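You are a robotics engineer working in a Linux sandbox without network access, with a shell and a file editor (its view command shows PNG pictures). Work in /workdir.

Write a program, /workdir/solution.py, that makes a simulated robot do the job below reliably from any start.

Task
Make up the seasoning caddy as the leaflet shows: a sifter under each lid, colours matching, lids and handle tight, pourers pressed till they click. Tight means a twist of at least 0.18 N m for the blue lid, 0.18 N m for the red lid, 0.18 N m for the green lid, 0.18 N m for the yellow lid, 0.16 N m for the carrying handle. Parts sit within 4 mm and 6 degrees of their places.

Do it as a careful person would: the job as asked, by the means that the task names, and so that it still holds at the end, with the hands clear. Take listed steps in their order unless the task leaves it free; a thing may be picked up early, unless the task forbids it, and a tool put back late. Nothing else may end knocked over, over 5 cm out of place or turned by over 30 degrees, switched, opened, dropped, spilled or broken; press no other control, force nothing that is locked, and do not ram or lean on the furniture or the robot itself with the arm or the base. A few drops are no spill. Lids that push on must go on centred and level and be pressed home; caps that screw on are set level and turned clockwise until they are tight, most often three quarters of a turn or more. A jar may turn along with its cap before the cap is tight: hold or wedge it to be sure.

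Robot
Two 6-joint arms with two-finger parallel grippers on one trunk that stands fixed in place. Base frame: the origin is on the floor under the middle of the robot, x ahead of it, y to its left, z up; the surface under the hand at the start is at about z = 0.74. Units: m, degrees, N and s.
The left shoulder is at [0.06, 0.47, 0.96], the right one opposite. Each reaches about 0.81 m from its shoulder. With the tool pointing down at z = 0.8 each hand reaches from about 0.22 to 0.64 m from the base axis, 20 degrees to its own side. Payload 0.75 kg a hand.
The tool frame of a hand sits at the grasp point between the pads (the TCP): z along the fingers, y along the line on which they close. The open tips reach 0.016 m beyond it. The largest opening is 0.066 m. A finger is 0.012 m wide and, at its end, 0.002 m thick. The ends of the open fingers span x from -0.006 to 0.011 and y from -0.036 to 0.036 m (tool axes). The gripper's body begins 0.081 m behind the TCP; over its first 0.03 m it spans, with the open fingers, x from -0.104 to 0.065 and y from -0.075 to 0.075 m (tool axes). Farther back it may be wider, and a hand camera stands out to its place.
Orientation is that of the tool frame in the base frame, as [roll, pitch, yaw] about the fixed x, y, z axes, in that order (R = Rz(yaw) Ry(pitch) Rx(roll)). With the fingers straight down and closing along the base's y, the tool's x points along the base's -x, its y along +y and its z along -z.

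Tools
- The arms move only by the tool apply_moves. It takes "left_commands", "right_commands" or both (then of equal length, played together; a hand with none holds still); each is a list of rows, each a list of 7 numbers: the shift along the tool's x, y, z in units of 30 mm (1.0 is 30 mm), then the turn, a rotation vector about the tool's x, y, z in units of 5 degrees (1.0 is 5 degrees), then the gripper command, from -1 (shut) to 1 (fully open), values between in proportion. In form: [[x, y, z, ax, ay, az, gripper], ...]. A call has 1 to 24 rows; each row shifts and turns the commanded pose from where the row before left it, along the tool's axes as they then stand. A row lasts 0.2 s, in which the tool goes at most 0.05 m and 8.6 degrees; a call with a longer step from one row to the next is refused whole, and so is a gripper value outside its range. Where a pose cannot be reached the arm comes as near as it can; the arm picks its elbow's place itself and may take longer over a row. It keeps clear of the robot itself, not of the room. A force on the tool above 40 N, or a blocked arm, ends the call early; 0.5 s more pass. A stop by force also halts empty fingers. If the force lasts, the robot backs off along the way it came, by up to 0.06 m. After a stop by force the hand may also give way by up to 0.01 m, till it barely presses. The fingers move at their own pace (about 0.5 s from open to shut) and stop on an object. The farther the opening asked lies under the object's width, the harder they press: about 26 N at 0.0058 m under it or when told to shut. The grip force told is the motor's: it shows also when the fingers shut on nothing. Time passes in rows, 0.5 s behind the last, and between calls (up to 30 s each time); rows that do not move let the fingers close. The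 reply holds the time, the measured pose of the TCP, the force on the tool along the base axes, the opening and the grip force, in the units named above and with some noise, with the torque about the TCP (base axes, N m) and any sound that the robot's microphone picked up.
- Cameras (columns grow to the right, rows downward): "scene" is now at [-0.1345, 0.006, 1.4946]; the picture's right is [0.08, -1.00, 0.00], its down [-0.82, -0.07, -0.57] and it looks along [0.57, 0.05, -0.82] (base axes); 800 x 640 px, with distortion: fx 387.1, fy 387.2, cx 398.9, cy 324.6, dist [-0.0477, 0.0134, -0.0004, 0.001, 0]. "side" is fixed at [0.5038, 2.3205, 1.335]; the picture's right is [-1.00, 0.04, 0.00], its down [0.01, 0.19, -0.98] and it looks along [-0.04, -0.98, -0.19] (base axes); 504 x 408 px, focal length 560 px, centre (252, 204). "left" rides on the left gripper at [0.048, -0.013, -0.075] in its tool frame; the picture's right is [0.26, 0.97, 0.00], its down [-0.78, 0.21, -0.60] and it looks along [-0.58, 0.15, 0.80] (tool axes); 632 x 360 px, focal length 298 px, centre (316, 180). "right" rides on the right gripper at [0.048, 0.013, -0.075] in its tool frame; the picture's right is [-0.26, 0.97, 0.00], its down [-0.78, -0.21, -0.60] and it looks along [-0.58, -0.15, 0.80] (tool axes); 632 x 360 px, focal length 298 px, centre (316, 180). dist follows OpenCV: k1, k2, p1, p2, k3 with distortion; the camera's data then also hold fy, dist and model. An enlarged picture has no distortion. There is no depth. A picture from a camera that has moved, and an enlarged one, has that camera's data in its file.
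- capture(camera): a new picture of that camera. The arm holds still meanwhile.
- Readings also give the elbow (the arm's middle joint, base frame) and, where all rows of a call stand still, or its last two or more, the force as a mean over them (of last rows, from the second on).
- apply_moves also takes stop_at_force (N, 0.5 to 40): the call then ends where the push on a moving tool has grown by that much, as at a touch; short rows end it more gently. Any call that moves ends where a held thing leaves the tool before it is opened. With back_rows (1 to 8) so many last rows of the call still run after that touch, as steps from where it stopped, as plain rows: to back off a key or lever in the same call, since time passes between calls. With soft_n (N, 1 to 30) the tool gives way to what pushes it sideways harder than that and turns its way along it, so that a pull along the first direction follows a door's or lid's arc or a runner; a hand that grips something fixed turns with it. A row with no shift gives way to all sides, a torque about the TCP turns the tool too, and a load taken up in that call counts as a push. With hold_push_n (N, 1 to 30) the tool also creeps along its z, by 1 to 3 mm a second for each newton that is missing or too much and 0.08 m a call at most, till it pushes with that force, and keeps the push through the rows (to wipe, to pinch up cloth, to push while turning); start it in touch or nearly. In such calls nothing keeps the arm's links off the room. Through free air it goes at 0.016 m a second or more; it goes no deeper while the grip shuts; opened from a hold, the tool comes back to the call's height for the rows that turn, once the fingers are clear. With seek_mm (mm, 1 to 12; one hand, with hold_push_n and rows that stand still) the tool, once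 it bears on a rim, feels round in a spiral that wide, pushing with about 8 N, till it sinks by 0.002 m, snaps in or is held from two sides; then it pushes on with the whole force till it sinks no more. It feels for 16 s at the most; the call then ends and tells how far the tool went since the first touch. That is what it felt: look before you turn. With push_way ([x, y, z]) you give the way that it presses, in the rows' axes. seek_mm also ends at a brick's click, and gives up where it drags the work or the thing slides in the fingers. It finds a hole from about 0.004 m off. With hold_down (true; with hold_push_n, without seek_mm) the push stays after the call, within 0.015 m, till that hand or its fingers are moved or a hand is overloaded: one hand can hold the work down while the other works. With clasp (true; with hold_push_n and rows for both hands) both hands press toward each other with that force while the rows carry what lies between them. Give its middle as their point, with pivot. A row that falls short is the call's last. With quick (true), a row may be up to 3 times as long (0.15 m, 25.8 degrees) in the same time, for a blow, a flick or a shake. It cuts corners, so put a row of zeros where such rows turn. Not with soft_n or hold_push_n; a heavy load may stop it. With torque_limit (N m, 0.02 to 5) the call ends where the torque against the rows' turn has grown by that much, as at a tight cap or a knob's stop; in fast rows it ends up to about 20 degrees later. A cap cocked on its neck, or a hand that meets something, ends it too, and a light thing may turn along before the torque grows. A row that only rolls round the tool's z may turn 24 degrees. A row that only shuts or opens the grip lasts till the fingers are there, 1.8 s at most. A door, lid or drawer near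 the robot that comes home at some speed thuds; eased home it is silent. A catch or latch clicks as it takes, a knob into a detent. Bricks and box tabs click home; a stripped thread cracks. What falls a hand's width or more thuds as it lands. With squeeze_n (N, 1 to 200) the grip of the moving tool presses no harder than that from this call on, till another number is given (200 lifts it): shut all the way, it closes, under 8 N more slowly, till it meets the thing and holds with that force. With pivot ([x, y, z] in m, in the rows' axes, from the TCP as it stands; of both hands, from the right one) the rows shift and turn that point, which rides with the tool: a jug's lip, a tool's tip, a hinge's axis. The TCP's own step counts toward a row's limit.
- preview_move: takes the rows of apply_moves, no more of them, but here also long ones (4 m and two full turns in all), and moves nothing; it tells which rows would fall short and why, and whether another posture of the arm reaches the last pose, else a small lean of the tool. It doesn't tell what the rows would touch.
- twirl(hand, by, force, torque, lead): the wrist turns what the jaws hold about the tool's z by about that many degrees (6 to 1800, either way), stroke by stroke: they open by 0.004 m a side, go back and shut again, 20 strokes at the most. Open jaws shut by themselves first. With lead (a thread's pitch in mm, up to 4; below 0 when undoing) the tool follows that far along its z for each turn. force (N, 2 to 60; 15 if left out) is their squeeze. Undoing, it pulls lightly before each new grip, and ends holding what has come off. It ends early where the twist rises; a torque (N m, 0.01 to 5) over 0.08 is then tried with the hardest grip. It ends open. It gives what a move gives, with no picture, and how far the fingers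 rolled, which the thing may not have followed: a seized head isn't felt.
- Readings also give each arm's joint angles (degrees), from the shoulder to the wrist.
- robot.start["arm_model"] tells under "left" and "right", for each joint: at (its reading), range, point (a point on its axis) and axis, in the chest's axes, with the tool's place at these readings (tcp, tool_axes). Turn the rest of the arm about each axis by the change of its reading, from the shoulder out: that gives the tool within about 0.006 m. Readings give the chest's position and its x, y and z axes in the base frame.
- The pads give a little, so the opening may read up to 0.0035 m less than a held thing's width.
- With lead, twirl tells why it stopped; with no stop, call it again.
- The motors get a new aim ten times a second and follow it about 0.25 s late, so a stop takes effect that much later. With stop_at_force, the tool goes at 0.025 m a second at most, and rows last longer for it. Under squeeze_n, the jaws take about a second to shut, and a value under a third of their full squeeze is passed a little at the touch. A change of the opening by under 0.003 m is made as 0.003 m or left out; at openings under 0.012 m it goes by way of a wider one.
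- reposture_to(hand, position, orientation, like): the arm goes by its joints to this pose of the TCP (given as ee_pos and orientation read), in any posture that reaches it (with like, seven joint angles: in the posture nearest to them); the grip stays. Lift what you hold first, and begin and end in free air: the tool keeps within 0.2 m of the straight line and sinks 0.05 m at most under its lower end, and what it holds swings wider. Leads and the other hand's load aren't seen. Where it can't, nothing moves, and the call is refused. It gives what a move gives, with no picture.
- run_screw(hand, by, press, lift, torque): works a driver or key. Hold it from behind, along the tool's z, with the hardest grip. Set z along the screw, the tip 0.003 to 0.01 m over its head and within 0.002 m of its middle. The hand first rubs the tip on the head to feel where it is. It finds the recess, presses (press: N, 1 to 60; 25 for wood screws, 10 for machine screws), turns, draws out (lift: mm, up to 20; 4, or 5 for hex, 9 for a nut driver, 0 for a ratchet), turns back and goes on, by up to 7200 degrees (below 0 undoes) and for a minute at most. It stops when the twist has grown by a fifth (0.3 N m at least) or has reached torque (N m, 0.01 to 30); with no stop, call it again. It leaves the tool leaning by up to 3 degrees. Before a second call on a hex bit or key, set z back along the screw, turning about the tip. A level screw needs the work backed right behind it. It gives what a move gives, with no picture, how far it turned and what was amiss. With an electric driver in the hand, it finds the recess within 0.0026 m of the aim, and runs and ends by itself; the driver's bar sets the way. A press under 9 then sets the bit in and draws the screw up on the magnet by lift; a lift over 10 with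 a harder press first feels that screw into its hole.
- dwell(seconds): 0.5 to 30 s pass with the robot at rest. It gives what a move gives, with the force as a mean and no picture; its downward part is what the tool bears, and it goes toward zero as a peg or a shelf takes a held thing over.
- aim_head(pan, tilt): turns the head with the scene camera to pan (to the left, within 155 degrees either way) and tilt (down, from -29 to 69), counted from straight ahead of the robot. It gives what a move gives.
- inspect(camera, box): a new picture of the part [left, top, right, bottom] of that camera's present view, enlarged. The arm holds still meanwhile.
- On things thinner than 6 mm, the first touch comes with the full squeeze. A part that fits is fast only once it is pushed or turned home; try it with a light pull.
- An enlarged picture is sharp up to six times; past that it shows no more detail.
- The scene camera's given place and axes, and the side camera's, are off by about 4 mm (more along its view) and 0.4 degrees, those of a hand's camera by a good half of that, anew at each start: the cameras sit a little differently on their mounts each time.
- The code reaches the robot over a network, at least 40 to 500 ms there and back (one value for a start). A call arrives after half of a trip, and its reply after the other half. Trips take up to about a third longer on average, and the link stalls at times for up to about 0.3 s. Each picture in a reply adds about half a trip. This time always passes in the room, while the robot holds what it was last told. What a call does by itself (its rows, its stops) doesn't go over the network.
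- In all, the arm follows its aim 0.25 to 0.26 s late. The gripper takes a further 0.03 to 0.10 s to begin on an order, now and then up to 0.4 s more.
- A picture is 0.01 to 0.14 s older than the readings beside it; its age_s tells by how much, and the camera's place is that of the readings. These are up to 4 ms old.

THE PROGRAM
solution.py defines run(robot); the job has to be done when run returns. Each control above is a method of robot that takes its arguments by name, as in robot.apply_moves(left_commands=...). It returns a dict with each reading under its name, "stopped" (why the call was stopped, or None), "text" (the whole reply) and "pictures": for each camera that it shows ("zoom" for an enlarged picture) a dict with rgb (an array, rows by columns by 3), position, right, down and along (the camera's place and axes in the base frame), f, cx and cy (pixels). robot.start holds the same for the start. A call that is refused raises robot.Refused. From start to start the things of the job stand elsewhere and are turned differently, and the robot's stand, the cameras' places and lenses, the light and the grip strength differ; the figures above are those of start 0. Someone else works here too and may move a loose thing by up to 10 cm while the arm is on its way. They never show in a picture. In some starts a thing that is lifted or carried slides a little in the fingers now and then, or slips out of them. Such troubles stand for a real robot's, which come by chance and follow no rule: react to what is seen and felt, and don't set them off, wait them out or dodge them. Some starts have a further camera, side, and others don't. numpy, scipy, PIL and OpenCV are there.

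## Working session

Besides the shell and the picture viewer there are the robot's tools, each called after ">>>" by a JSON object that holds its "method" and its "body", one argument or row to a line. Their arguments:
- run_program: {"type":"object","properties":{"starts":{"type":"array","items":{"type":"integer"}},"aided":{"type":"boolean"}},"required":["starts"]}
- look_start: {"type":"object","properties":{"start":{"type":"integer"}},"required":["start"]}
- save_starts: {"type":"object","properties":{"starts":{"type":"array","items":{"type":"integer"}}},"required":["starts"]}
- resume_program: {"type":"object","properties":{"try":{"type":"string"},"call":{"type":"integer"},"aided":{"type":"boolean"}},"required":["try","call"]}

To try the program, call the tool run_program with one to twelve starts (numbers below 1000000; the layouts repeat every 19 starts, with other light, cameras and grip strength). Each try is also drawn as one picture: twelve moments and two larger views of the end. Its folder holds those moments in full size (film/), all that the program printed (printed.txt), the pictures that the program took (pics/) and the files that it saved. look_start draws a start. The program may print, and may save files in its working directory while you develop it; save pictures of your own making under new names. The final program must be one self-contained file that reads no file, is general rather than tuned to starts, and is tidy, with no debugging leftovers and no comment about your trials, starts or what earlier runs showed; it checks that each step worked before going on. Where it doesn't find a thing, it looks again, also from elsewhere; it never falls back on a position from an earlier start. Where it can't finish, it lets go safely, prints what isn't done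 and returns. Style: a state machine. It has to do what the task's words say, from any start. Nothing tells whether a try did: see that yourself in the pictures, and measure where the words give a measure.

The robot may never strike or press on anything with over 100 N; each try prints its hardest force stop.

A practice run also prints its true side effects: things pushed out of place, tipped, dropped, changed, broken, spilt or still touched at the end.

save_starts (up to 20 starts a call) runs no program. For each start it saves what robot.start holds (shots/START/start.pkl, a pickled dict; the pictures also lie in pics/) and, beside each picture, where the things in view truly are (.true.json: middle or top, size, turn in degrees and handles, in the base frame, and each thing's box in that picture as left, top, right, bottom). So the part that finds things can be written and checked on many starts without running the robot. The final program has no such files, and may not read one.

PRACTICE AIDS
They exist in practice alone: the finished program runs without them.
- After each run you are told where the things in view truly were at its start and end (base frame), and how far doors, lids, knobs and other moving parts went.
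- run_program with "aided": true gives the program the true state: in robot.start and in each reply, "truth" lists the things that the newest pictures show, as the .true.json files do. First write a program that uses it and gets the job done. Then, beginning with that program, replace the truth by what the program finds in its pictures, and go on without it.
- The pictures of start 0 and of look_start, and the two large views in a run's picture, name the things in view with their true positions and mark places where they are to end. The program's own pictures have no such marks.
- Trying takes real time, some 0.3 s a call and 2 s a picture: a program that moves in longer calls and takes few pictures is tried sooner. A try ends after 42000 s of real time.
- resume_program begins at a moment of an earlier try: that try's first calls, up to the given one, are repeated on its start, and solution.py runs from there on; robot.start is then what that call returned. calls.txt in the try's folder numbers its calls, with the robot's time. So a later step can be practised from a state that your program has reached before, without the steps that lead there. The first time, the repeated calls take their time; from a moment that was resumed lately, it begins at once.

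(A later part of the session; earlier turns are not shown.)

View /workdir/tmp/a.png

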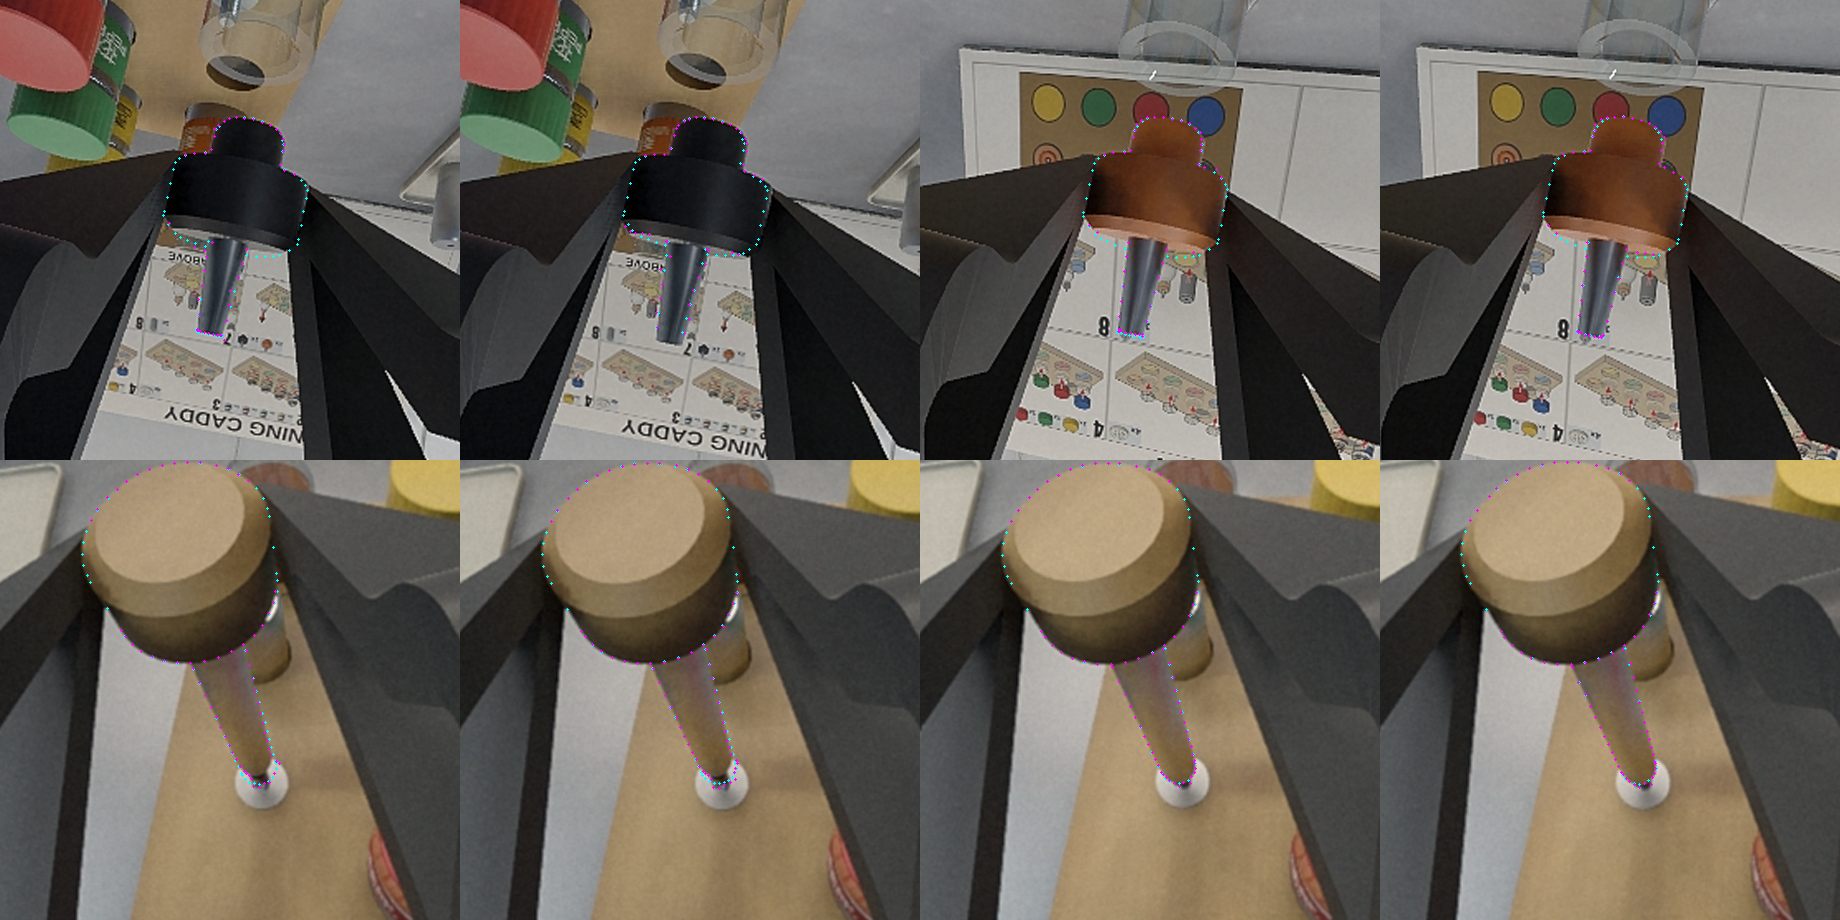

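```bash
cd /workdir && wc -l src/* && cat src/00_head* src/10_geom* src/20_arm*
```

```text
    24 src/00_head.py
    88 src/10_geom.py
   242 src/20_arm.py
   236 src/30_view.py
   139 src/40_caddy.py
   223 src/45_parts.py
   305 src/50_hand.py
   129 src/55_world.py
   330 src/60_plan.py
   130 src/70_eye.py
   412 src/80_job.py
  2258 total
"""Makes up the seasoning caddy in the order of its leaflet.

Lengths are in metres and angles in radians unless a name says otherwise.
"""
import copy
import functools
import itertools
from collections import Counter, namedtuple

import cv2
import numpy as np
from scipy.sparse import csgraph, csr_matrix
from scipy.spatial import cKDTree
from scipy.spatial.transform import Rotation

DEG = np.pi / 180
UP = np.array([0.0, 0.0, 1.0])
TABLE = 0.74


class Trouble(Exception):
    """A step did not work out; the message says what was seen or felt."""


# ---------------------------------------------------------------- geometry

def rot_x(a):
    c, s = np.cos(a), np.sin(a)
    return np.array([[1.0, 0, 0], [0, c, -s], [0, s, c]])


def rot_y(a):
    c, s = np.cos(a), np.sin(a)
    return np.array([[c, 0, s], [0, 1.0, 0], [-s, 0, c]])


def rot_z(a):
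    c, s = np.cos(a), np.sin(a)
    return np.array([[c, -s, 0], [s, c, 0], [0, 0, 1.0]])


def rot(vector):
    return cv2.Rodrigues(np.asarray(vector, float))[0]


def rot_vector(R):
    return Rotation.from_matrix(R).as_rotvec()


def norm(v):
    return np.linalg.norm(v, axis=-1)


def unit(v):
    v = np.asarray(v, float)
    return v / np.maximum(norm(v), 1e-12)[..., None]


def wrap(a):
    return (a + np.pi) % (2 * np.pi) - np.pi


def bearing(v):
    return np.arctan2(v[1], v[0])


def heading(a):
    """Level unit vectors at the bearings a."""
    a = np.asarray(a, float)
    return np.stack([np.cos(a), np.sin(a), 0 * a], -1)


def at_height(p, z):
    return np.array([p[0], p[1], z])


def between(a, b):
    """The smallest rotation that turns direction a into direction b."""
    axis = np.cross(a, b)
    return rot(unit(axis) * np.arctan2(norm(axis), np.dot(a, b)))


def angle_between(a, b):
    return np.arctan2(norm(np.cross(a, b)), np.dot(a, b))


def hand_axes(yaw, tilt=0.0):
    """Fingers down and leaning by tilt toward the bearing yaw, the hand's camera on the other side."""
    return rot_z(yaw) @ rot_y(np.pi - tilt)


def gauss_newton(residual, x, steps=3, scale=None):
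    """Least squares; with scale, its first residuals are weighted down beyond that size.

    residual(x) returns (measured residuals, prior residuals). Returns x and its information matrix.
    """
    x = np.array(x, float)
    for _ in range(steps):
        data, prior = residual(x)
        r = np.concatenate([data, prior])
        J = np.stack([(np.concatenate(residual(x + 1e-6 * e)) - r) / 1e-6 for e in np.eye(len(x))], 1)
        step = np.zeros(len(x))
        for _ in range(4 if scale else 1):
            w = np.ones(len(r))
            if scale:
                w[:len(data)] = 1 / (1 + ((r + J @ step)[:len(data)] / scale) ** 2)
            info = J.T @ (J * w[:, None]) + 1e-9 * np.eye(len(x))
            step = -np.linalg.solve(info, J.T @ (w * r))
        x += step
    return x, info


# ---------------------------------------------------------------- arms

UPPER_ARM = np.array([0.05955, 0.0, 0.3])
FOREARM = 0.3
TOOL = 0.1996
OPEN = 0.066
# The readings hold only while the elbow stays well bent.
JOINT_LOW = np.array([-170, -100, 35, -150, -100, -171]) * DEG
JOINT_HIGH = np.array([170, 69, 165, 150, 121, 171]) * DEG
LEAST_BEND = 10 * DEG
WRIST_DOWN, WRIST_UP = np.array([[0, 0, 0, 0, 1.0, 0], [0, 0, 0, 0, -1.0, 0]])
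STIFFNESS = np.array([70.0, 146.0, 140.0, 25.0, 35.0, 18.0])
FRICTION_PLAY = np.array([0.22, 0.70, 0.42, 0.12, 0.18, 0.35]) * DEG
STILL = np.array([0.04, 0.05, 0.08, 0.1, 0.1, 0.2]) * DEG
# Calibration: five joint offsets, shift and turn of the base, shift and turn of the camera.
CALIBRATION_SPREAD = np.concatenate([np.array([1, 1, 5, 4, 4]) * DEG, [0.01] * 3, np.array([0.5, 0.5, 2]) * DEG,
                                     [0.003] * 3, [0.3 * DEG] * 3])


def chain(q):
    """TCP, tool axes, joint points and joint axes, from the shoulder, for the joint angles q."""
    waist = rot_z(q[0])
    upper = waist @ rot_y(q[1])
    fore = upper @ rot_y(q[2])
    elbow = upper @ UPPER_ARM
    wrist = elbow + FOREARM * fore[:, 2]
    rolled = fore @ rot_z(q[3])
    R = rolled @ rot_y(q[4]) @ rot_z(q[5])
    points = np.array([0 * elbow, 0 * elbow, elbow, wrist, wrist, wrist])
    axes = np.array([UP, waist[:, 1], waist[:, 1], fore[:, 2], rolled[:, 1], R[:, 2]])
    return wrist + TOOL * R[:, 2], R, points, axes


def inverse(p, R, near):
    """Joint angles for a pose from the shoulder, with the wrist bent and rolled as in near; None if out of reach."""
    wrist = p - TOOL * R[:, 2]
    upper, bend = norm(UPPER_ARM), np.arctan2(UPPER_ARM[0], UPPER_ARM[2])
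    c = (wrist @ wrist - upper ** 2 - FOREARM ** 2) / (2 * upper * FOREARM)
    if abs(c) > 1:
        return None
    e = np.arccos(c)
    waist = bearing(wrist)
    shoulder = (np.arctan2(norm(wrist[:2]), wrist[2]) - bend
                - np.arctan2(FOREARM * np.sin(e), upper + FOREARM * np.cos(e)))
    M = (rot_z(waist) @ rot_y(shoulder + e + bend)).T @ R
    way = 1.0 if near[4] > 0 else -1.0
    return np.array([waist, shoulder, e + bend, np.arctan2(way * M[1, 2], way * M[0, 2]),
                     way * np.arccos(np.clip(M[2, 2], -1, 1)),
                     near[5] + wrap(np.arctan2(way * M[2, 1], -way * M[2, 0]) - near[5])])


def wrench_torques(q, force, torque=(0, 0, 0)):
    """The joint torques with which the tool exerts this force and torque at the TCP."""
    p, _, points, axes = chain(q)
    return np.cross(axes, p - points) @ np.asarray(force, float) + axes @ np.asarray(torque, float)


def sag(q):
    """How far each motor's aim must lead its joint to bear the arm's weight."""
    _, R, points, axes = chain(q)
    upper, fore, tool = (axes @ np.cross(v, 9.81 * UP) for v in (points[2], points[3] - points[2], R[:, 2]))
    return np.array([0, 0.2 * upper[1] + 0.225 * fore[1] - 0.2, 0.2 * fore[2], 0.07 * tool[3], 0.025 * tool[4], 0]) * DEG


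class Arm:
    """One arm: its calibrated kinematics, and moves that make up for its soft, rubbing joints."""

    def __init__(self, robot, name):
        self.robot, self.name = robot, name
        self.side = 1.0 if name == "right" else -1.0
        model = robot.start["arm_model"][name]
        self.shoulder = np.array(robot.start["chest position"]) + model["point"][1]
        self.calibration = np.zeros(len(CALIBRATION_SPREAD))
        self.lens = np.array([0.0477, 0.0126 * self.side, -0.0752])
        along = unit([-0.5769, -0.1528 * self.side, 0.8024])
        right = unit(np.cross(along, -UP))
        self.lens_axes = np.stack([right, np.cross(along, right), along], 1) * [-1, -1, 1]
        self.opening = OPEN
        self.play = np.stack([0 * FRICTION_PLAY, FRICTION_PLAY], 1)
        self.play_spread = np.tile(np.eye(2) * (0.12 * DEG) ** 2, (6, 1, 1))
        self.read(robot.start)
        self.aim = self.q + sag(self.q)

    # -- kinematics

    def read(self, reply):
        get = lambda key: np.array(reply[f"{self.name}_{key}"], float)
        angles = get("joint angles")[[0, 1, 3, 4, 5, 6]] * DEG * [self.side, 1, 1, self.side, 1, self.side]
        # The TCP's reading is finer than the rounded joint readings, so it sharpens them.
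        p, _, points, axes = chain(angles)
        J = np.cross(axes, p - points).T
        self.q = angles + J.T @ np.linalg.solve(J @ J.T + 0.01 * np.eye(3), get("ee_pos") - self.shoulder - p)
        self.width, self.grip_force = float(get("grip_width")), float(get("grip_force"))
        self.force, self.torque = get("force"), get("ft_torque")
        self.reply = reply

    def pose(self, q=None, calibration=None):
        """Where the TCP truly is at the joint readings q, and its axes."""
        c = self.calibration if calibration is None else calibration
        p, R = chain((self.q if q is None else q) + np.r_[0, c[:5]])[:2]
        base = rot(c[8:11])
        return self.shoulder + c[5:8] + base @ p, base @ R

    def mount(self, calibration=None):
        """The camera's place and axes in the tool frame."""
        c = self.calibration if calibration is None else calibration
        return self.lens + c[11:14], self.lens_axes @ rot(c[14:17])

    def camera(self, q=None, calibration=None):
        p, R = self.pose(q, calibration)
        lens, axes = self.mount(calibration)
        return p + R @ lens, R @ axes

    def solve(self, p, R, near=WRIST_DOWN, margin=0.0):
        """The joint readings that put the TCP truly at this pose, the wrist as in near; or None."""
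        c = self.calibration
        base = rot(c[8:11])
        q = inverse(base.T @ (p - self.shoulder - c[5:8]), base.T @ R, near + np.r_[0, c[:5]])
        if q is None:
            return None
        q -= np.r_[0, c[:5]]
        within = np.all(q > JOINT_LOW + margin) and np.all(q < JOINT_HIGH - margin)
        return q if within and abs(q[4]) > LEAST_BEND + margin else None

    def path(self, poses, start=None):
        """Joint readings along a list of poses, or None if one is out of reach."""
        qs = [self.q if start is None else start]
        for p, R in poses:
            qs.append(self.solve(p, R, qs[-1]))
            if qs[-1] is None:
                return None
        return qs[1:]

    # -- moves

    def lead(self, q, force=(0, 0, 0), torque=(0, 0, 0)):
        """How far the aims lead the joints, friction apart, when the tool exerts this force and torque."""
        return sag(q) + wrench_torques(q, force, torque) / STIFFNESS

    def send(self, aims, openings=None, **options):
        """Runs the motors' aims through these joint angles, a row each."""
        rows, ends = [], []
        last = self.aim
        for k, aim in enumerate(aims):
            (p0, R0), (p1, R1) = chain(last)[:2], chain(aim)[:2]
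            turn = max(norm(rot_vector(R0.T @ R1)), np.abs(aim - last).max() / 2)
            parts = int(max(1, np.ceil(norm(p1 - p0) / 0.045), np.ceil(turn / (8 * DEG))))
            if openings is not None:
                self.opening = openings[k]
            for q in np.linspace(last, aim, parts + 1)[1:]:
                p1, R1 = chain(q)[:2]
                rows.append([*(R0.T @ (p1 - p0) / 0.03), *(rot_vector(R0.T @ R1) / (5 * DEG)),
                             np.clip(2 * self.opening / OPEN - 1, -1, 1)])
                ends.append(q)
                p0, R0 = p1, R1
            last = aim
        for k in range(0, len(rows), 24):
            commands = {f"{self.name}_commands": np.array(rows[k:k + 24]).tolist()}
            reply = self.robot.apply_moves(**commands, **options)
            self.read(reply)
            self.aim = ends[k:k + 24][-1]
            if reply["stopped"]:
                self.find_aim()
                return reply["stopped"]
            if "leant on" in reply["text"]:
                return "it leant on something"
        return None

    def find_aim(self):
        """Works out the motors' aims from the force reading, after a call was cut short."""
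        _, _, points, axes = chain(self.q)
        torques = np.r_[np.cross(axes[:3], points[3] - points[:3]) @ self.force, axes[3:] @ self.torque]
        self.aim = self.q + sag(self.q) - torques / STIFFNESS

    def follow(self, qs, force=(0, 0, 0), torque=(0, 0, 0), free=True, **options):
        """Moves through the joint readings qs, a row each. Returns why it was stopped, or None."""
        aims, first, last = [], self.q, self.q
            ahead = qs[min(k + 1, len(qs) - 1)] - last
            moving = np.abs(ahead) > STILL
            way = np.sign(ahead) * moving if k == 0 else np.where(moving, np.sign(ahead), way)
            aims.append(q + self.lead(q, force, torque) + self.play[:, 0] + way * self.play[:, 1])
            last = np.where(moving, q, last)
        stopped = self.send(aims, **options)
        if free and not stopped:
            self.learn_play(way * (way * (self.q - first) > 0.12 * DEG))
        return stopped

    def learn_play(self, way):
        """Learns from the joints that have just slid how far their aims must lead: a bias, and friction."""
        self.play_spread[:, 0, 0] += (0.05 * DEG) ** 2
        for j in np.nonzero(way)[0]:
            h, spread = np.array([1.0, way[j]]), self.play_spread[j]
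            surprise = (self.aim - self.q - self.lead(self.q))[j] - h @ self.play[j]
            gain = spread @ h / (h @ spread @ h + (0.15 * DEG) ** 2)
            self.play[j] += gain * np.clip(surprise, -0.5 * DEG, 0.5 * DEG)
            self.play_spread[j] = spread - np.outer(gain, h @ spread)

    def line(self, p, R=None, step=0.03, turn=6 * DEG):
        """Joint readings along a straight, eased move to this pose, or None."""
        p0, R0 = self.pose()
        vector = np.zeros(3) if R is None else rot_vector(R @ R0.T)
        count = int(max(1, np.ceil(1.3 * norm(p - p0) / step), np.ceil(1.3 * norm(vector) / turn)))
        return self.path([(p0 + s * (p - p0), rot(s * vector) @ R0) for s in eased(count)])

    def sparing_waist(self, q, point):
        """Joint readings that put a point of the tool where q does, but spare the waist a step too fine for it."""
        step = q[0] - self.q[0]
        if abs(step) > 0.4 * DEG:
            return q
        _, _, points, axes = chain(q)
        J = np.vstack([np.cross(axes, point - self.shoulder - points).T, 0.05 * axes.T])
        return q + step * np.r_[-1, np.linalg.lstsq(J[:, 1:], J[:, 0], rcond=None)[0]]

    def swing(self, q):
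        """Goes to the joint readings q by the joints, through free air."""
        return self.follow(joint_steps(self.q, q))

    def restart(self, q):
        """Goes to q by an absolute order, after which the motors' aims are known exactly."""
        aim = q + self.lead(q)
        p, R = chain(aim)[:2]
        like = np.insert(aim * [self.side, 1, 1, self.side, 1, self.side], 2, 0) / DEG
        self.read(self.robot.reposture_to(
            hand=self.name, position=(p + self.shoulder).tolist(), like=like.tolist(),
            orientation=Rotation.from_matrix(R).as_euler("xyz", degrees=True).tolist()))
        self.aim = aim

    def grip(self, opening, **options):
        return self.send([self.aim], [opening], **options)


def eased(count):
    """Shares of a move after each of its rows, slower at both ends."""
    s = np.linspace(0, 1, count + 1)[1:]
    return s - 0.6 * np.sin(2 * np.pi * s) / (2 * np.pi) if count > 2 else s


def joint_steps(a, b):
    """Joint readings along an eased move from a to b, a row each."""
    rows = max(norm(chain(b)[0] - chain(a)[0]) / 0.027, np.abs(b - a).max() / (5 * DEG))
    return [a + s * (b - a) for s in eased(int(np.ceil(rows)))]
```

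```bash
cd /workdir && cat src/30_view* src/40_caddy*
```

```text
# ---------------------------------------------------------------- pictures

class View:
    """A picture with its camera's place p and axes R (right, down, along)."""

    def __init__(self, picture, pose=None, gain=(1, 1, 1)):
        self.raw = np.asarray(picture["rgb"])
        self.rgb = self.raw.astype(np.float32) * np.float32(gain)
        self.size = np.array(self.raw.shape[1::-1])
        self.focal = np.array([picture["f"], picture.get("fy", picture["f"])], float)
        self.centre = np.array([picture["cx"], picture["cy"]], float) - 0.5
        self.dist = picture.get("dist")
        u, _, vt = np.linalg.svd(np.array([picture["right"], picture["down"], picture["along"]], float).T)
        self.p, self.R = pose or (np.array(picture["position"], float), u @ vt)
        self.hidden = np.zeros(self.raw.shape[:2], np.float32)

    def moved(self, x, about):
        """The same picture, its camera turned by x[:3] about a point and shifted by x[3:]."""
        view, turn = copy.copy(self), rot(x[:3])
        view.p, view.R = about + turn @ (self.p - about) + x[3:], turn @ self.R
        return view

    def project(self, points):
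        d = (np.asarray(points, float) - self.p) @ self.R
        n = d[..., :2] / np.maximum(d[..., 2:], 1e-3)
        if self.dist is not None:
            k1, k2, p1, p2, k3 = self.dist
            x, y = n[..., 0], n[..., 1]
            r2 = np.minimum(x * x + y * y, 4.0)
            g = 1 + r2 * (k1 + r2 * (k2 + r2 * k3))
            n = np.stack([x * g + 2 * p1 * x * y + p2 * (r2 + 2 * x * x),
                          y * g + 2 * p2 * x * y + p1 * (r2 + 2 * y * y)], -1)
        return n * self.focal + self.centre

    def ray(self, pixels):
        n = (np.asarray(pixels, float) - self.centre) / self.focal
        if self.dist is not None:
            n = cv2.undistortPoints(n.reshape(-1, 1, 2), np.eye(3), np.array(self.dist, float)).reshape(n.shape)
        return np.concatenate([n, np.ones_like(n[..., :1])], -1) @ self.R.T

    def on_level(self, pixels, z):
        """The points at height z that these pixels show."""
        d = self.ray(pixels)
        return self.p + d * ((z - self.p[2]) / d[..., 2])[..., None]

    def scale(self, point):
        """Pixels to the metre at this point."""
        return self.focal[0] / max((point - self.p) @ self.R[:, 2], 0.02)

    def shows(self, pixels, margin=2):
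        inside = np.all((pixels > margin) & (pixels < self.size - 1 - margin), -1)
        return inside & (sample(self.hidden, pixels) < 0.01)

    def without(self, parts):
        """The same view with these parts, and what lies behind them, marked as unseen."""
        view = copy.copy(self)
        view.hidden = self.hidden.copy()
        for part in parts:
            part.hide_in(view)
        return view

    def hide(self, points, grow=0):
        """Marks what lies behind the convex hull of these points as unseen."""
        points = points[(points - self.p) @ self.R[:, 2] > 0.01]
        if len(points) < 3:
            return
        pixels = np.clip(self.project(points), -5000, 5000).astype(np.int32)
        hull = cv2.convexHull(pixels)
        cv2.fillConvexPoly(self.hidden, hull, 1.0)
        if grow:
            cv2.polylines(self.hidden, [hull], True, 1.0, 2 * int(grow) + 1)


def sample(image, pixels):
    """The image's values at these pixels, interpolated."""
    pixels = np.asarray(pixels, np.float32)
    shape = pixels.shape[:-1]
    count = int(np.prod(shape))
    flat = np.zeros((-(-max(count, 1) // 1024) * 1024, 2), np.float32)
    flat[:count] = pixels.reshape(-1, 2)
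    out = cv2.remap(image, flat.reshape(-1, 1024, 2), None, cv2.INTER_LINEAR, borderMode=cv2.BORDER_REPLICATE)
    return out.reshape(len(flat), -1)[:count].reshape(shape + image.shape[2:])


def blur(image, sigma):
    return cv2.GaussianBlur(image, (0, 0), sigma)


def chroma(rgb):
    """Colour apart from brightness: red against green, and yellow against blue."""
    r, g, b = np.moveaxis(np.asarray(rgb, np.float32), -1, 0)
    total = r + g + b + 30
    return np.stack([(r - g) / total, (0.5 * (r + g) - b) / total], -1)


def level_grid(low, high, z, cell):
    """Points of a level rectangle, x down its rows and y along them."""
    x, y = np.meshgrid(np.arange(low[0], high[0], cell), np.arange(low[1], high[1], cell), indexing="ij")
    return np.stack([x, y, np.full_like(x, z)], -1)


def edge_normals(view, points, inward, along):
    """Unit steps in the picture across edges that run along `along`, to the side of inward."""
    start = view.project(points)
    normal = unit(view.project(points + 1e-4 * along) - start)[:, ::-1] * [1, -1]
    return normal * np.where(np.sum((view.project(points + 1e-4 * inward) - start) * normal, 1) < 0, -1, 1)[:, None]


def trace(view, points, inward, along, reach, colour):
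    """Looks for an edge across each point, within reach pixels.

    The edges run along `along`, and inward points to the side that has this colour.
    Returns the pixels found, the edges' normals, which points found an edge and which were in sight.
    """
    start, normal = view.project(points), edge_normals(view, points, inward, along)
    tangent = normal[:, ::-1] * [1, -1]
    steps = np.arange(-np.ceil(reach) - 3, np.ceil(reach) + 3.01, 0.5)
    grid = start[:, None] + normal[:, None] * steps[:, None]
    colours = sum(sample(view.rgb, grid + k * tangent[:, None]) for k in (-1.5, -0.5, 0.5, 1.5)) / 4
    colours = cv2.GaussianBlur(colours, (7, 1), 1.2, sigmaY=0.01)
    slope = norm(colours[:, 6:-4] - colours[:, 4:-6])
    steps = steps[5:-5]
    score = slope * np.exp(-0.5 * (steps / reach) ** 2) * outline_rating(colour, colours[:, 10:], colours[:, :-10])
    score[:, [0, -1]] = 0
    score[:, 1:-1] *= (slope[:, 1:-1] >= slope[:, 2:]) & (slope[:, 1:-1] >= slope[:, :-2])
    rows, best = np.arange(len(points)), np.clip(score.argmax(1), 1, len(steps) - 2)
    a, b, c = (slope[rows, best + k] for k in (-1, 0, 1))
    shift = np.clip(0.25 * (a - c) / np.minimum(a - 2 * b + c, -1e-6), -0.25, 0.25)
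    found = start + normal * (steps[best] + shift)[:, None]
    seen = view.shows(start) & view.shows(found + 2 * normal) & view.shows(found - 2 * normal)
    return found, normal, seen & (score[rows, best] > 2.5), seen


def misfit(view, points, found, normal):
    """How many pixels each point lies off the edge that was found for it."""
    return np.sum((view.project(points) - found) * normal, 1)


# ---------------------------------------------------------------- colours and outlines

# Each paint with the faintest tint and the leeway in hue, in degrees, that are taken for it.
Paint = namedtuple("Paint", "rgb faintest leeway")
PAINT = {"blue": Paint((55, 95, 170), 0.06, 26), "red": Paint((180, 55, 50), 0.08, 15),
         "green": Paint((70, 135, 75), 0.04, 40), "yellow": Paint((210, 175, 55), 0.09, 13),
         "orange": Paint((200, 110, 45), 0.11, 13), "wood": Paint((160, 125, 75), 0.06, 13)}
BAMBOO = np.array([165.0, 143.0, 111.0])
ROOM_GREY = np.array([112.0, 115.0, 118.0])
# The contrast that is put down for an edge out of sight.
UNSEEN = 0.25


def likeness(rgb, colour):
    """How much these pixels look like a colour, from 0 to 1."""
    tint, light = chroma(rgb), np.mean(rgb, -1)
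    if colour != "bamboo" and colour not in PAINT:
        grey = np.clip((0.1 - norm(tint)) / 0.04, 0, 1)
        return np.float32(grey * np.clip((95 - light) / 30, 0, 1) if colour == "black" else grey)
    own = chroma(BAMBOO if colour == "bamboo" else PAINT[colour].rgb)
    along, across = tint @ unit(own), tint @ unit(own[::-1] * [1, -1])
    if colour == "bamboo":
        # In the shade the wood's tint grows stronger.
        off = along - norm(own)
        return np.float32(np.exp(-0.5 * np.hypot(off / np.where(off > 0, 0.06, 0.04), across / 0.035) ** 3))
    strength = np.clip(along / PAINT[colour].faintest - 1, 0, 1)
    return np.float32(strength * np.exp(-0.5 * (np.arctan2(across, along) / (PAINT[colour].leeway * DEG)) ** 4))


def outline_rating(colour, inner, outer):
    """How well the colours on both sides of an edge suit the outline of a piece of this colour."""
    own = likeness(inner, colour)
    if colour in PAINT:
        return own * (1.15 - likeness(outer, colour))
    if colour == "white":
        return own * (np.min(inner, -1) > np.min(outer, -1))
    if colour == "black":
        return own * (np.mean(inner, -1) < np.mean(outer, -1))
    if colour == "steel":
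        return 0.6 + 0.4 * own
    if colour == "cream":
        yellower = np.clip((chroma(inner) - chroma(outer))[..., 1] / 0.02, 0, 1)
        return own * (yellower + (np.mean(inner, -1) > np.mean(outer, -1))) / 2
    return own


class Outlined:
    """A thing that is made out by its edges.

    Its edges(eye) lists what an eye sees of them, as (points, way into the piece, way along the edge, colour).
    """

    def trace(self, view, reach):
        """Its edge points that a view shows, with the pixels and normals found, and how many were in sight."""
        results, seen = [(np.zeros((0, 3)), np.zeros((0, 2)), np.zeros((0, 2)))], 0
        for points, inward, along, colour in self.edges(view.p):
            found, normal, good, in_sight = trace(view, points, inward, along, reach, colour)
            results.append((points[good], found[good], normal[good]))
            seen += in_sight.sum()
        return (*(np.concatenate(column) for column in zip(*results)), seen)

    def in_sight(self, view):
        """How many of its edge points lie where a view could show them."""
        return sum(view.shows(view.project(group[0])).sum() for group in self.edges(view.p))

    def plainness(self, view):
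        """How plainly a view shows its outline just where it is (0 to 1)."""
        return self.contrast(view, np.zeros((1, 3)), min(0.0015, 2.5 / view.scale(self.p)))[0]

    def clarity(self, view):
        """Like plainness, but for just those of its edges that are in sight."""
        count = sum(len(group[0]) for group in self.edges(view.p))
        return UNSEEN + (self.plainness(view) - UNSEEN) * count / (self.in_sight(view) + 8)

    def contrast(self, view, shifts, width, stride=1):
        """How plainly a view shows its outline, this wide, with the thing moved by each of these shifts (0 to 1)."""
        total, count = np.zeros(len(shifts)), 0
        for *group, colour in self.edges(view.p):
            points, inward, along = (column[::stride] for column in group)
            pixels = view.project(points + shifts[:, None])
            across = max(1.5, width * view.scale(points[0])) * edge_normals(view, points, inward, along)
            inner, outer = (sample(view.rgb, pixels + way * across) for way in (1, -1))
            plain = np.minimum(norm(inner - outer) / 35, 1) * np.minimum(outline_rating(colour, inner, outer), 1)
            total += np.where(view.shows(pixels), plain, UNSEEN).sum(1)
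            count += len(points)
        return total / max(count, 1)


def search(view, poses, reach, step, stride=1, plane=np.eye(3)):
    """The best match in a view among these poses of a thing, and its contrast.

    Each pose is shifted within reach along the first two axes of plane.
    """
    reach = np.broadcast_to(reach, 2)
    shifts = level_grid(-reach, reach + 1e-6, 0, step).reshape(-1, 3) @ plane.T
    scores = np.array([pose.contrast(view, shifts, 0.8 * step, stride) for pose in poses])
    k, j = np.unravel_index(scores.argmax(), scores.shape)
    return poses[k].shifted(shifts[j]), scores[k, j]


# ---------------------------------------------------------------- the caddy and its surroundings

TOP = 0.765
WELL_DEPTH = 0.013
WELLS = {"blue": (-0.108, -0.038, 0.0242), "red": (-0.036, -0.038, 0.0242), "green": (0.036, -0.038, 0.0242),
         "yellow": (0.108, -0.038, 0.0242), "black": (-0.108, 0.038, 0.0232), "orange": (0.108, 0.038, 0.0232),
         "steel": (0.05, 0.04, 0.0162)}
SITES = {name: well[:2] for name, well in WELLS.items()} | {"stud": (-0.012, 0.030)}
TRAY_FLOOR = 0.744
LEAFLET_SLOPE = rot_y(30 * DEG) @ UP


def straight_edge(start, end, inward, step):
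    """Points along an edge short of its ends, each with the way inward and the way along."""
    start, end = np.array(start, float), np.array(end, float)
    shares = np.linspace(0, 1, int(norm(end - start) / step) + 1)[1:-1]
    return [(start + s * (end - start), inward, unit(end - start)) for s in shares]


def rectangle_edges(half, step):
    corners = np.array([[1, 1, 0], [-1, 1, 0], [-1, -1, 0], [1, -1, 0]]) * [*half, 0]
    return [row for a, b in zip(corners, np.roll(corners, -1, 0)) for row in straight_edge(a, b, unit(-a - b), step)]


class Board(Outlined):
    """A flat-sided thing on the table: its place, at its own height LEVEL, and its turn."""

    def __init__(self, x, y, yaw):
        self.state = np.array([x, y, yaw], float)
        self.p, self.yaw, self.R = np.array([x, y, self.LEVEL]), yaw, rot_z(yaw)

    def at(self, x, y, z=0.0):
        return self.p + self.R @ [x, y, z]

    def place(self, points):
        return self.p + points @ self.R.T

    def local(self, points):
        return (points - self.p) @ self.R

    def shifted(self, shift):
        return type(self)(*(self.p + shift)[:2], self.yaw)

    def outside(self, points):
        """How far points lie outside its rectangle, seen from above."""
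        return np.max(np.abs(self.local(points)[..., :2]) - self.HALF, -1)

    def edges(self, eye):
        points, inward, along = np.array(self.EDGES).transpose(1, 0, 2) @ self.R.T
        return [(self.p + points, inward, along, self.COLOUR)]


class Caddy(Board):
    LEVEL, HALF, COLOUR = TOP, np.array([0.15, 0.075]), "bamboo"
    EDGES = rectangle_edges(HALF, 0.005) + [(r * out + [x, y, 0], out, np.cross(out, UP)) for x, y, r in WELLS.values()
                                            for out in heading(np.arange(0, 360, 10) * DEG)]

    def site(self, name, height=0.0):
        """The point over a well or the stud at this height above the wells' floors."""
        return self.at(*SITES[name], height - WELL_DEPTH)

    def colour(self, view):
        """The colour of its wood in the raw picture."""
        points, inward = self.edges(view.p)[0][:2]
        pixels = view.project(points + 0.005 * inward)
        return np.median(sample(view.raw, pixels[view.shows(pixels)]), 0)


class Tray(Board):
    LEVEL, HALF, COLOUR = 0.751, np.array([0.14, 0.13]), "cream"
    # Its near side shows down to the foot of the wall.
    EDGES = [(point - 0.007 * UP * (inward[0] > 0.5), inward, along) for point, inward, along in rectangle_edges(HALF, 0.014)]


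class Leaflet(Board):
    """The leaflet's stand, placed by the middle of its foot."""
    LEVEL, COLOUR, WIDTH, LENGTH = TABLE, "white", 0.42, 0.297
    EDGES = straight_edge((0, -WIDTH / 2, 0.002), (0, WIDTH / 2, 0.002), LEAFLET_SLOPE, 0.02)
    for y in (-WIDTH / 2, WIDTH / 2):
        EDGES += straight_edge((0, y, 0), LENGTH * LEAFLET_SLOPE + (0, y, 0), (0, -np.sign(y), 0), 0.02)


class TableEdge(Board):
    LEVEL, COLOUR = TABLE, "white"
    EDGES = straight_edge((0, -0.4, 0), (0, 0.4, 0), (1, 0, 0), 0.015)


def search_caddy(view, around, reach, yaws):
    """The pose at which the caddy's pattern best matches the wood in a view, and how well (0 to 1)."""
    cell, half = 0.004, 44
    span = reach + half * cell
    grid = level_grid(around[:2] - span, around[:2] + span, TOP, cell)
    pixels = view.project(grid)
    smooth = blur(view.rgb, max(0.7, 0.3 * cell * view.scale(at_height(around, TOP))))
    image = np.float32((2 * likeness(sample(smooth, pixels), "bamboo") - 1) * view.shows(pixels))
    offsets = level_grid([-half * cell] * 2, [(half + 0.5) * cell] * 2, 0, cell)
    best = (-1.0, None)
    for yaw in yaws:
        local = (offsets @ rot_z(yaw))[..., :2]
        outside = np.max(np.abs(local) - Caddy.HALF, -1)
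        in_well = np.any([norm(local - [x, y]) < r for x, y, r in WELLS.values()], 0)
        pattern = np.float32(np.where(in_well, -1.0, np.where(outside < 0, 1.0, -0.5 * (outside < 0.02))))
        scores = cv2.matchTemplate(image, pattern, cv2.TM_CCORR) / np.abs(pattern).sum()
        i, j = np.unravel_index(scores.argmax(), scores.shape)
        if scores[i, j] > best[0]:
            best = (scores[i, j], Caddy(*grid[i + half, j + half, :2], yaw))
    return best[1], best[0]


def fit_board(view, board, reaches=(0.004, 0.002, 0.001)):
    """Fits a board's pose to its edges in a view. Returns it, and the share of its edges in sight that fit."""
    for reach in reaches:
        pixels = max(2.0, reach * view.scale(board.p))
        points, found, normal, seen = board.trace(view, pixels)
        local, start, kind = board.local(points), board.state, type(board)

        def residual(x):
            return misfit(view, kind(*x).place(local), found, normal), (x - start) / [0.01, 0.01, 0.1]
        board = kind(*gauss_newton(residual, start, 2, max(0.5, pixels / 5))[0])
    fitting = np.abs(residual(board.state)[0]) < max(1.2, 0.0012 * view.scale(board.p))
    return board, fitting.sum() / max(seen, len(board.EDGES) / 7)


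def register(view, caddy, reaches=(0.008, 0.006, 0.004, 0.002, 0.001, 0.001)):
    """Moves a view's camera till it sees the caddy where that stands. Returns it, its edges and their share."""
    first = view
    x = np.zeros(6)
    for reach in reaches:
        pixels = max(2.0, reach * view.scale(caddy.p))
        points, found, normal, seen = caddy.trace(view, pixels)

        def residual(x):
            return misfit(first.moved(x, caddy.p), points, found, normal), x / ([0.1] * 3 + [0.03] * 3)
        x = gauss_newton(residual, x, 2, max(0.4, pixels / 6))[0]
        view = first.moved(x, caddy.p)
    good = np.abs(residual(x)[0]) < 0.9
    return view, (points[good], found[good], normal[good]), good.sum() / max(seen, 60)
```

```bash
cd /workdir && cat src/45_parts*
```

```text
# ---------------------------------------------------------------- parts

def profile(*corners):
    """The outline of a turned piece from its foot up, given as (radius, height) in mm."""
    return 0.001 * np.array(corners, float).T


# The room that each kind of part takes up.
BULK = {
    "jar": profile((23, 0), (23, 52), (18.5, 56), (18.5, 70)),
    "cruet": profile((22.2, 0), (22.2, 72), (12, 90), (12, 104)),
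    "holder": profile((15, 0), (15, 61)),
    "sifter": profile((18.7, 0), (18.7, 10)),
    "lid": profile((23.3, 0), (23.3, 22.6)),
    "pourer": profile((6.8, 0), (6.8, 10.1), (12.9, 10.2), (12.9, 20), (10.9, 22), (3.7, 22.1), (2.4, 39.9)),
    "handle": profile((7, 0), (7, 117.9), (9, 118), (17, 124), (17, 142), (13, 146)),
    "sleeve": profile((11.5, 0), (11.5, 23)),
    "stud": profile((11, 0), (11, 2), (4, 2.1), (4, 17)),
}
# The pieces of it that a camera makes out, with their colour (None: the part's own).
LOOKS = {
    "jar": [(None, profile((23, 19.4), (23, 45.2)))],
    "cruet": [(None, profile((22.2, 23.3), (22.2, 50.5)))],
    "holder": [("steel", profile((14.7, 0), (14.7, 57))), ("steel", profile((12.9, 60.5), (0, 60.5))),
               ("black", profile((2.8, 61), (0, 61)))],
    "sifter": [(None, profile((18.5, 9.8), (0, 9.8))), ("steel", profile((0, 0), (18.7, 0), (18.7, 9.8), (0, 9.8)))],
    "lid": [(None, profile((0, 0), (23.3, 0), (23.3, 22.6), (0, 22.6))), ("steel", profile((22.8, 22.6), (0, 22.6)))],
    "pourer": [(None, profile((0, 0), (6, 0), (6.8, 1.5), (6.8, 10.2), (12.9, 10.2), (12.9, 20), (10.9, 22), (0, 22))),
               ("steel", profile((3.7, 22), (2.4, 39.9), (0, 39.9)))],
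    "handle": [(None, profile((9, 118), (17, 124), (17, 142), (13, 146), (0, 146))),
               ("steel", profile((0, 0), (7, 0), (7, 118)))],
}
# The kinds that rest on their sides.
LYING = ("pourer", "handle")
# The contrast from which a part counts as seen, and from which it does in the hand.
PLAIN, FAINT = 0.42, 0.36


class Part(Outlined):
    """A turned part: where the middle of its foot is, and its axis from there to its top."""

    def __init__(self, kind, colour, p=(0, 0, 0), axis=UP):
        self.kind, self.colour = kind, colour
        self.p, self.axis = np.array(p, float), unit(axis)
        self.radius, self.height = BULK[kind].max(1)

    def __str__(self):
        return self.kind if self.colour in ("steel", "white", "wood") else f"{self.colour} {self.kind}"

    @property
    def middle(self):
        return self.at(self.height / 2)

    @property
    def mark(self):
        """The middle of the piece by which it is best made out."""
        return self.at(LOOKS[self.kind][0][1][1].mean())

    @property
    def upright(self):
        return self.axis[2] > 0.7

    def at(self, height):
        return self.p + height * self.axis

    def posed(self, p, axis=UP, height=0.0):
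        """The same part with this axis, and with the point at this height on it at p."""
        return Part(self.kind, self.colour, p - height * unit(axis), axis)

    def shifted(self, shift):
        return self.posed(self.p + shift, self.axis)

    def turned(self, R, height):
        """The same part turned about the point at this height on its axis."""
        return self.posed(self.at(height), R @ self.axis, height)

    def righted(self):
        """The same part turned upright about its mark."""
        return self.posed(self.mark, UP, norm(self.mark - self.p))

    def into(self, p, R):
        """The same part in the frame at p with the axes R."""
        return self.posed((self.p - p) @ R, self.axis @ R)

    def out_of(self, p, R):
        """The same part, which is given in the frame at p with the axes R, in the base frame."""
        return self.posed(p + R @ self.p, R @ self.axis)

    def holds(self, points, shape, margin=0.0):
        """Whether points lie within a profile of the part, grown by a margin."""
        d = points - self.p
        z = d @ self.axis
        r = np.sqrt(np.maximum(np.sum(d * d, -1) - z * z, 0))
        return (r < np.interp(z, shape[1], shape[0]) + margin) & (z > shape[1, 0] - margin) & (z < shape[1, -1] + margin)

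    def rings(self, step=1.0, count=16):
        """Rings of points on its surface, at each corner of its bulk and at most a step apart."""
        radii, heights = BULK[self.kind]
        z = np.union1d(heights, np.arange(0, self.height, step))
        ring = heading(np.arange(count) * 2 * np.pi / count) @ between(UP, self.axis).T
        return self.p + z[:, None, None] * self.axis + np.interp(z, heights, radii)[:, None, None] * ring

    def hide_in(self, view, grow=3):
        rings = self.rings()
        for pair in zip(rings, rings[1:]):
            view.hide(np.vstack(pair), grow)

    def edges(self, eye):
        sight = eye - self.p
        height = sight @ self.axis
        u = unit(sight - height * self.axis)
        v, away = np.cross(self.axis, u), max(sight @ u, 1e-6)
        groups = []
        for colour, shape in LOOKS[self.kind]:
            rows = []
            r, z = shape
            dr, dz = unit(np.diff(shape).T).T
            for k in np.nonzero(r)[0]:
                angles = np.linspace(0, 2 * np.pi, int(12 + 1700 * r[k]), endpoint=False)
                out = np.outer(np.cos(angles), u) + np.outer(np.sin(angles), v)
                # A rim shows as an outline where just one of the faces that meet there faces the eye.
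                below, above = ((dz[j] * (away * np.cos(angles) - r[k]) - dr[j] * (height - z[k])) / norm(sight)
                                if 0 <= j < len(dr) else -np.ones_like(angles) for j in (k - 1, k))
                least = 0.01 if 0 < k < len(dr) else 0.15
                for j, way, shown in ((k - 1, -1, (below > least) & (above < 0)), (k, 1, (above > least) & (below < 0))):
                    rows += [(self.at(z[k]) + r[k] * o, way * (dr[j] * o + dz[j] * self.axis), np.cross(self.axis, o))
                             for o in out[shown]]
            for k in np.nonzero(dz > 0.1)[0]:
                slope = dr[k] / dz[k]
                c = (r[k] + slope * (height - z[k])) / away
                for o in [c * u + side * np.sqrt(1 - c * c) * v for side in (1, -1)] if abs(c) < 1 else []:
                    rows += [(self.at(z[k] + h) + (r[k] + slope * h) * o, -o, dr[k] * o + dz[k] * self.axis)
                             for h in np.arange(0.001, z[k + 1] - z[k], 0.0025 * norm(sight) / away)]
            if not rows:
                continue
            points, inward, along = np.array(rows).transpose(1, 0, 2)
            shown = np.ones(len(points), bool)
            if self.kind in LYING:
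                to_eye = unit(eye - points)
                outward = unit(np.cross(to_eye, along))
                outward *= -np.sign(np.sum(outward * inward, 1))[:, None]
                run = np.arange(-0.04, 0.04, 0.001)
                rays = (points + 0.0008 * outward)[:, None] + to_eye[:, None] * run[:, None]
                shown = ~np.any(self.holds(rays, shape) | self.holds(rays, BULK[self.kind]) & (run > 0), 1)
            if shown.any():
                groups.append((points[shown], inward[shown], along[shown], colour or self.colour))
        return groups


def width_at(part, height):
    return 2 * np.interp(height, *BULK[part.kind][::-1])


def fit_part(views, part, shift, lean, reaches=(0.003, 0.002, 0.001, 0.001)):
    """Fits a part's pose to its edges in some views.

    The columns of shift and lean span how far its middle is expected to be off and turned.
    Returns the part as fitted, and the share of its edges in sight that fit.
    """
    first, x = part, np.zeros(6)

    def moved(x):
        return first.posed(first.middle + shift @ x[:3], rot(lean @ x[3:]) @ first.axis, first.height / 2)

    for reach in reaches:
        sizes = [max(2.0, reach * view.scale(first.middle)) for view in views]
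        traces = [part.trace(view, size) for view, size in zip(views, sizes)]

        def residual(x):
            now = moved(x)
            turn = between(part.axis, now.axis)
            return np.concatenate([misfit(view, now.p + (t[0] - part.p) @ turn.T, *t[1:3]) * min(1.0, 3 / size)
                                   for view, t, size in zip(views, traces, sizes)]), x
        x = gauss_newton(residual, x, 2, 0.6)[0]
        fitting = np.sum(np.abs(residual(x)[0]) < 1.2)
        part = moved(x)
    return part, fitting / max(sum(t[3] for t in traces), 25)


def resting_poses(part, point, yaws):
    """Ways in which a part may rest with its thickest place over a point of the floor."""
    if part.kind == "pourer":
        return [part.posed(point + part.radius * UP, heading(yaw), 0.015) for yaw in yaws]
    if part.kind == "handle":
        return [part.posed(point + part.radius * UP, heading(yaw) + 0.04 * UP, 0.133) for yaw in yaws]
    return [part.posed(point)]


def fit_resting(views, part, reaches=(0.003, 0.002, 0.001, 0.001)):
    """Fits the pose of a part that is known to rest on a floor."""
    if part.kind in LYING:
        lean = np.stack([5 * DEG * UP, 3 * DEG * np.cross(part.axis, UP), 0 * UP], 1)
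        return fit_part(views, part, np.diag([0.004, 0.004, 0.001]), lean, reaches)
    return fit_part(views, part, np.diag([0.004, 0.004, 0.0003]), np.zeros((3, 3)), reaches)


def find_resting(view, part, floor):
    """The best match in a view for a part that rests on one of these floor points, and its contrast."""
    centre = floor.mean(0)
    shifts = floor - centre
    yaws = np.arange(0, 360, 6 if part.kind == "handle" else 20) * DEG
    poses = resting_poses(part, centre, yaws)
    scores = np.zeros((len(poses), len(shifts)))
    colour = blur(likeness(view.rgb, part.colour) * (1 - view.hidden), 0.002 * view.scale(centre))
    for k, pose in enumerate(poses):
        points, inward = pose.edges(view.p)[0][:2]
        likely = sample(colour, view.project((points + 0.003 * inward)[::6] + shifts[:, None])).mean(1) > 0.2
        if likely.any():
            scores[k, likely] = pose.contrast(view, shifts[likely], 0.0025, 3)
    best = (None, 0.0)
    for _ in range(6):
        k, j = np.unravel_index(scores.argmax(), scores.shape)
        if scores[k, j] <= 0.6 * best[1]:
            break
        near = resting_poses(part, floor[j], yaws[k] + (yaws[1] - yaws[0]) * np.array([-0.5, 0, 0.5]))
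        found = fit_resting([view], search(view, near, 0.003, 0.0015)[0])[0]
        score = found.plainness(view)
        best = max(best, (found, score), key=lambda match: match[1])
        alike = np.abs(wrap(yaws[:len(poses)] - yaws[k])) < 25 * DEG
        scores[np.ix_(alike, norm(shifts - shifts[j]) < 0.008)] = 0
    return best
```

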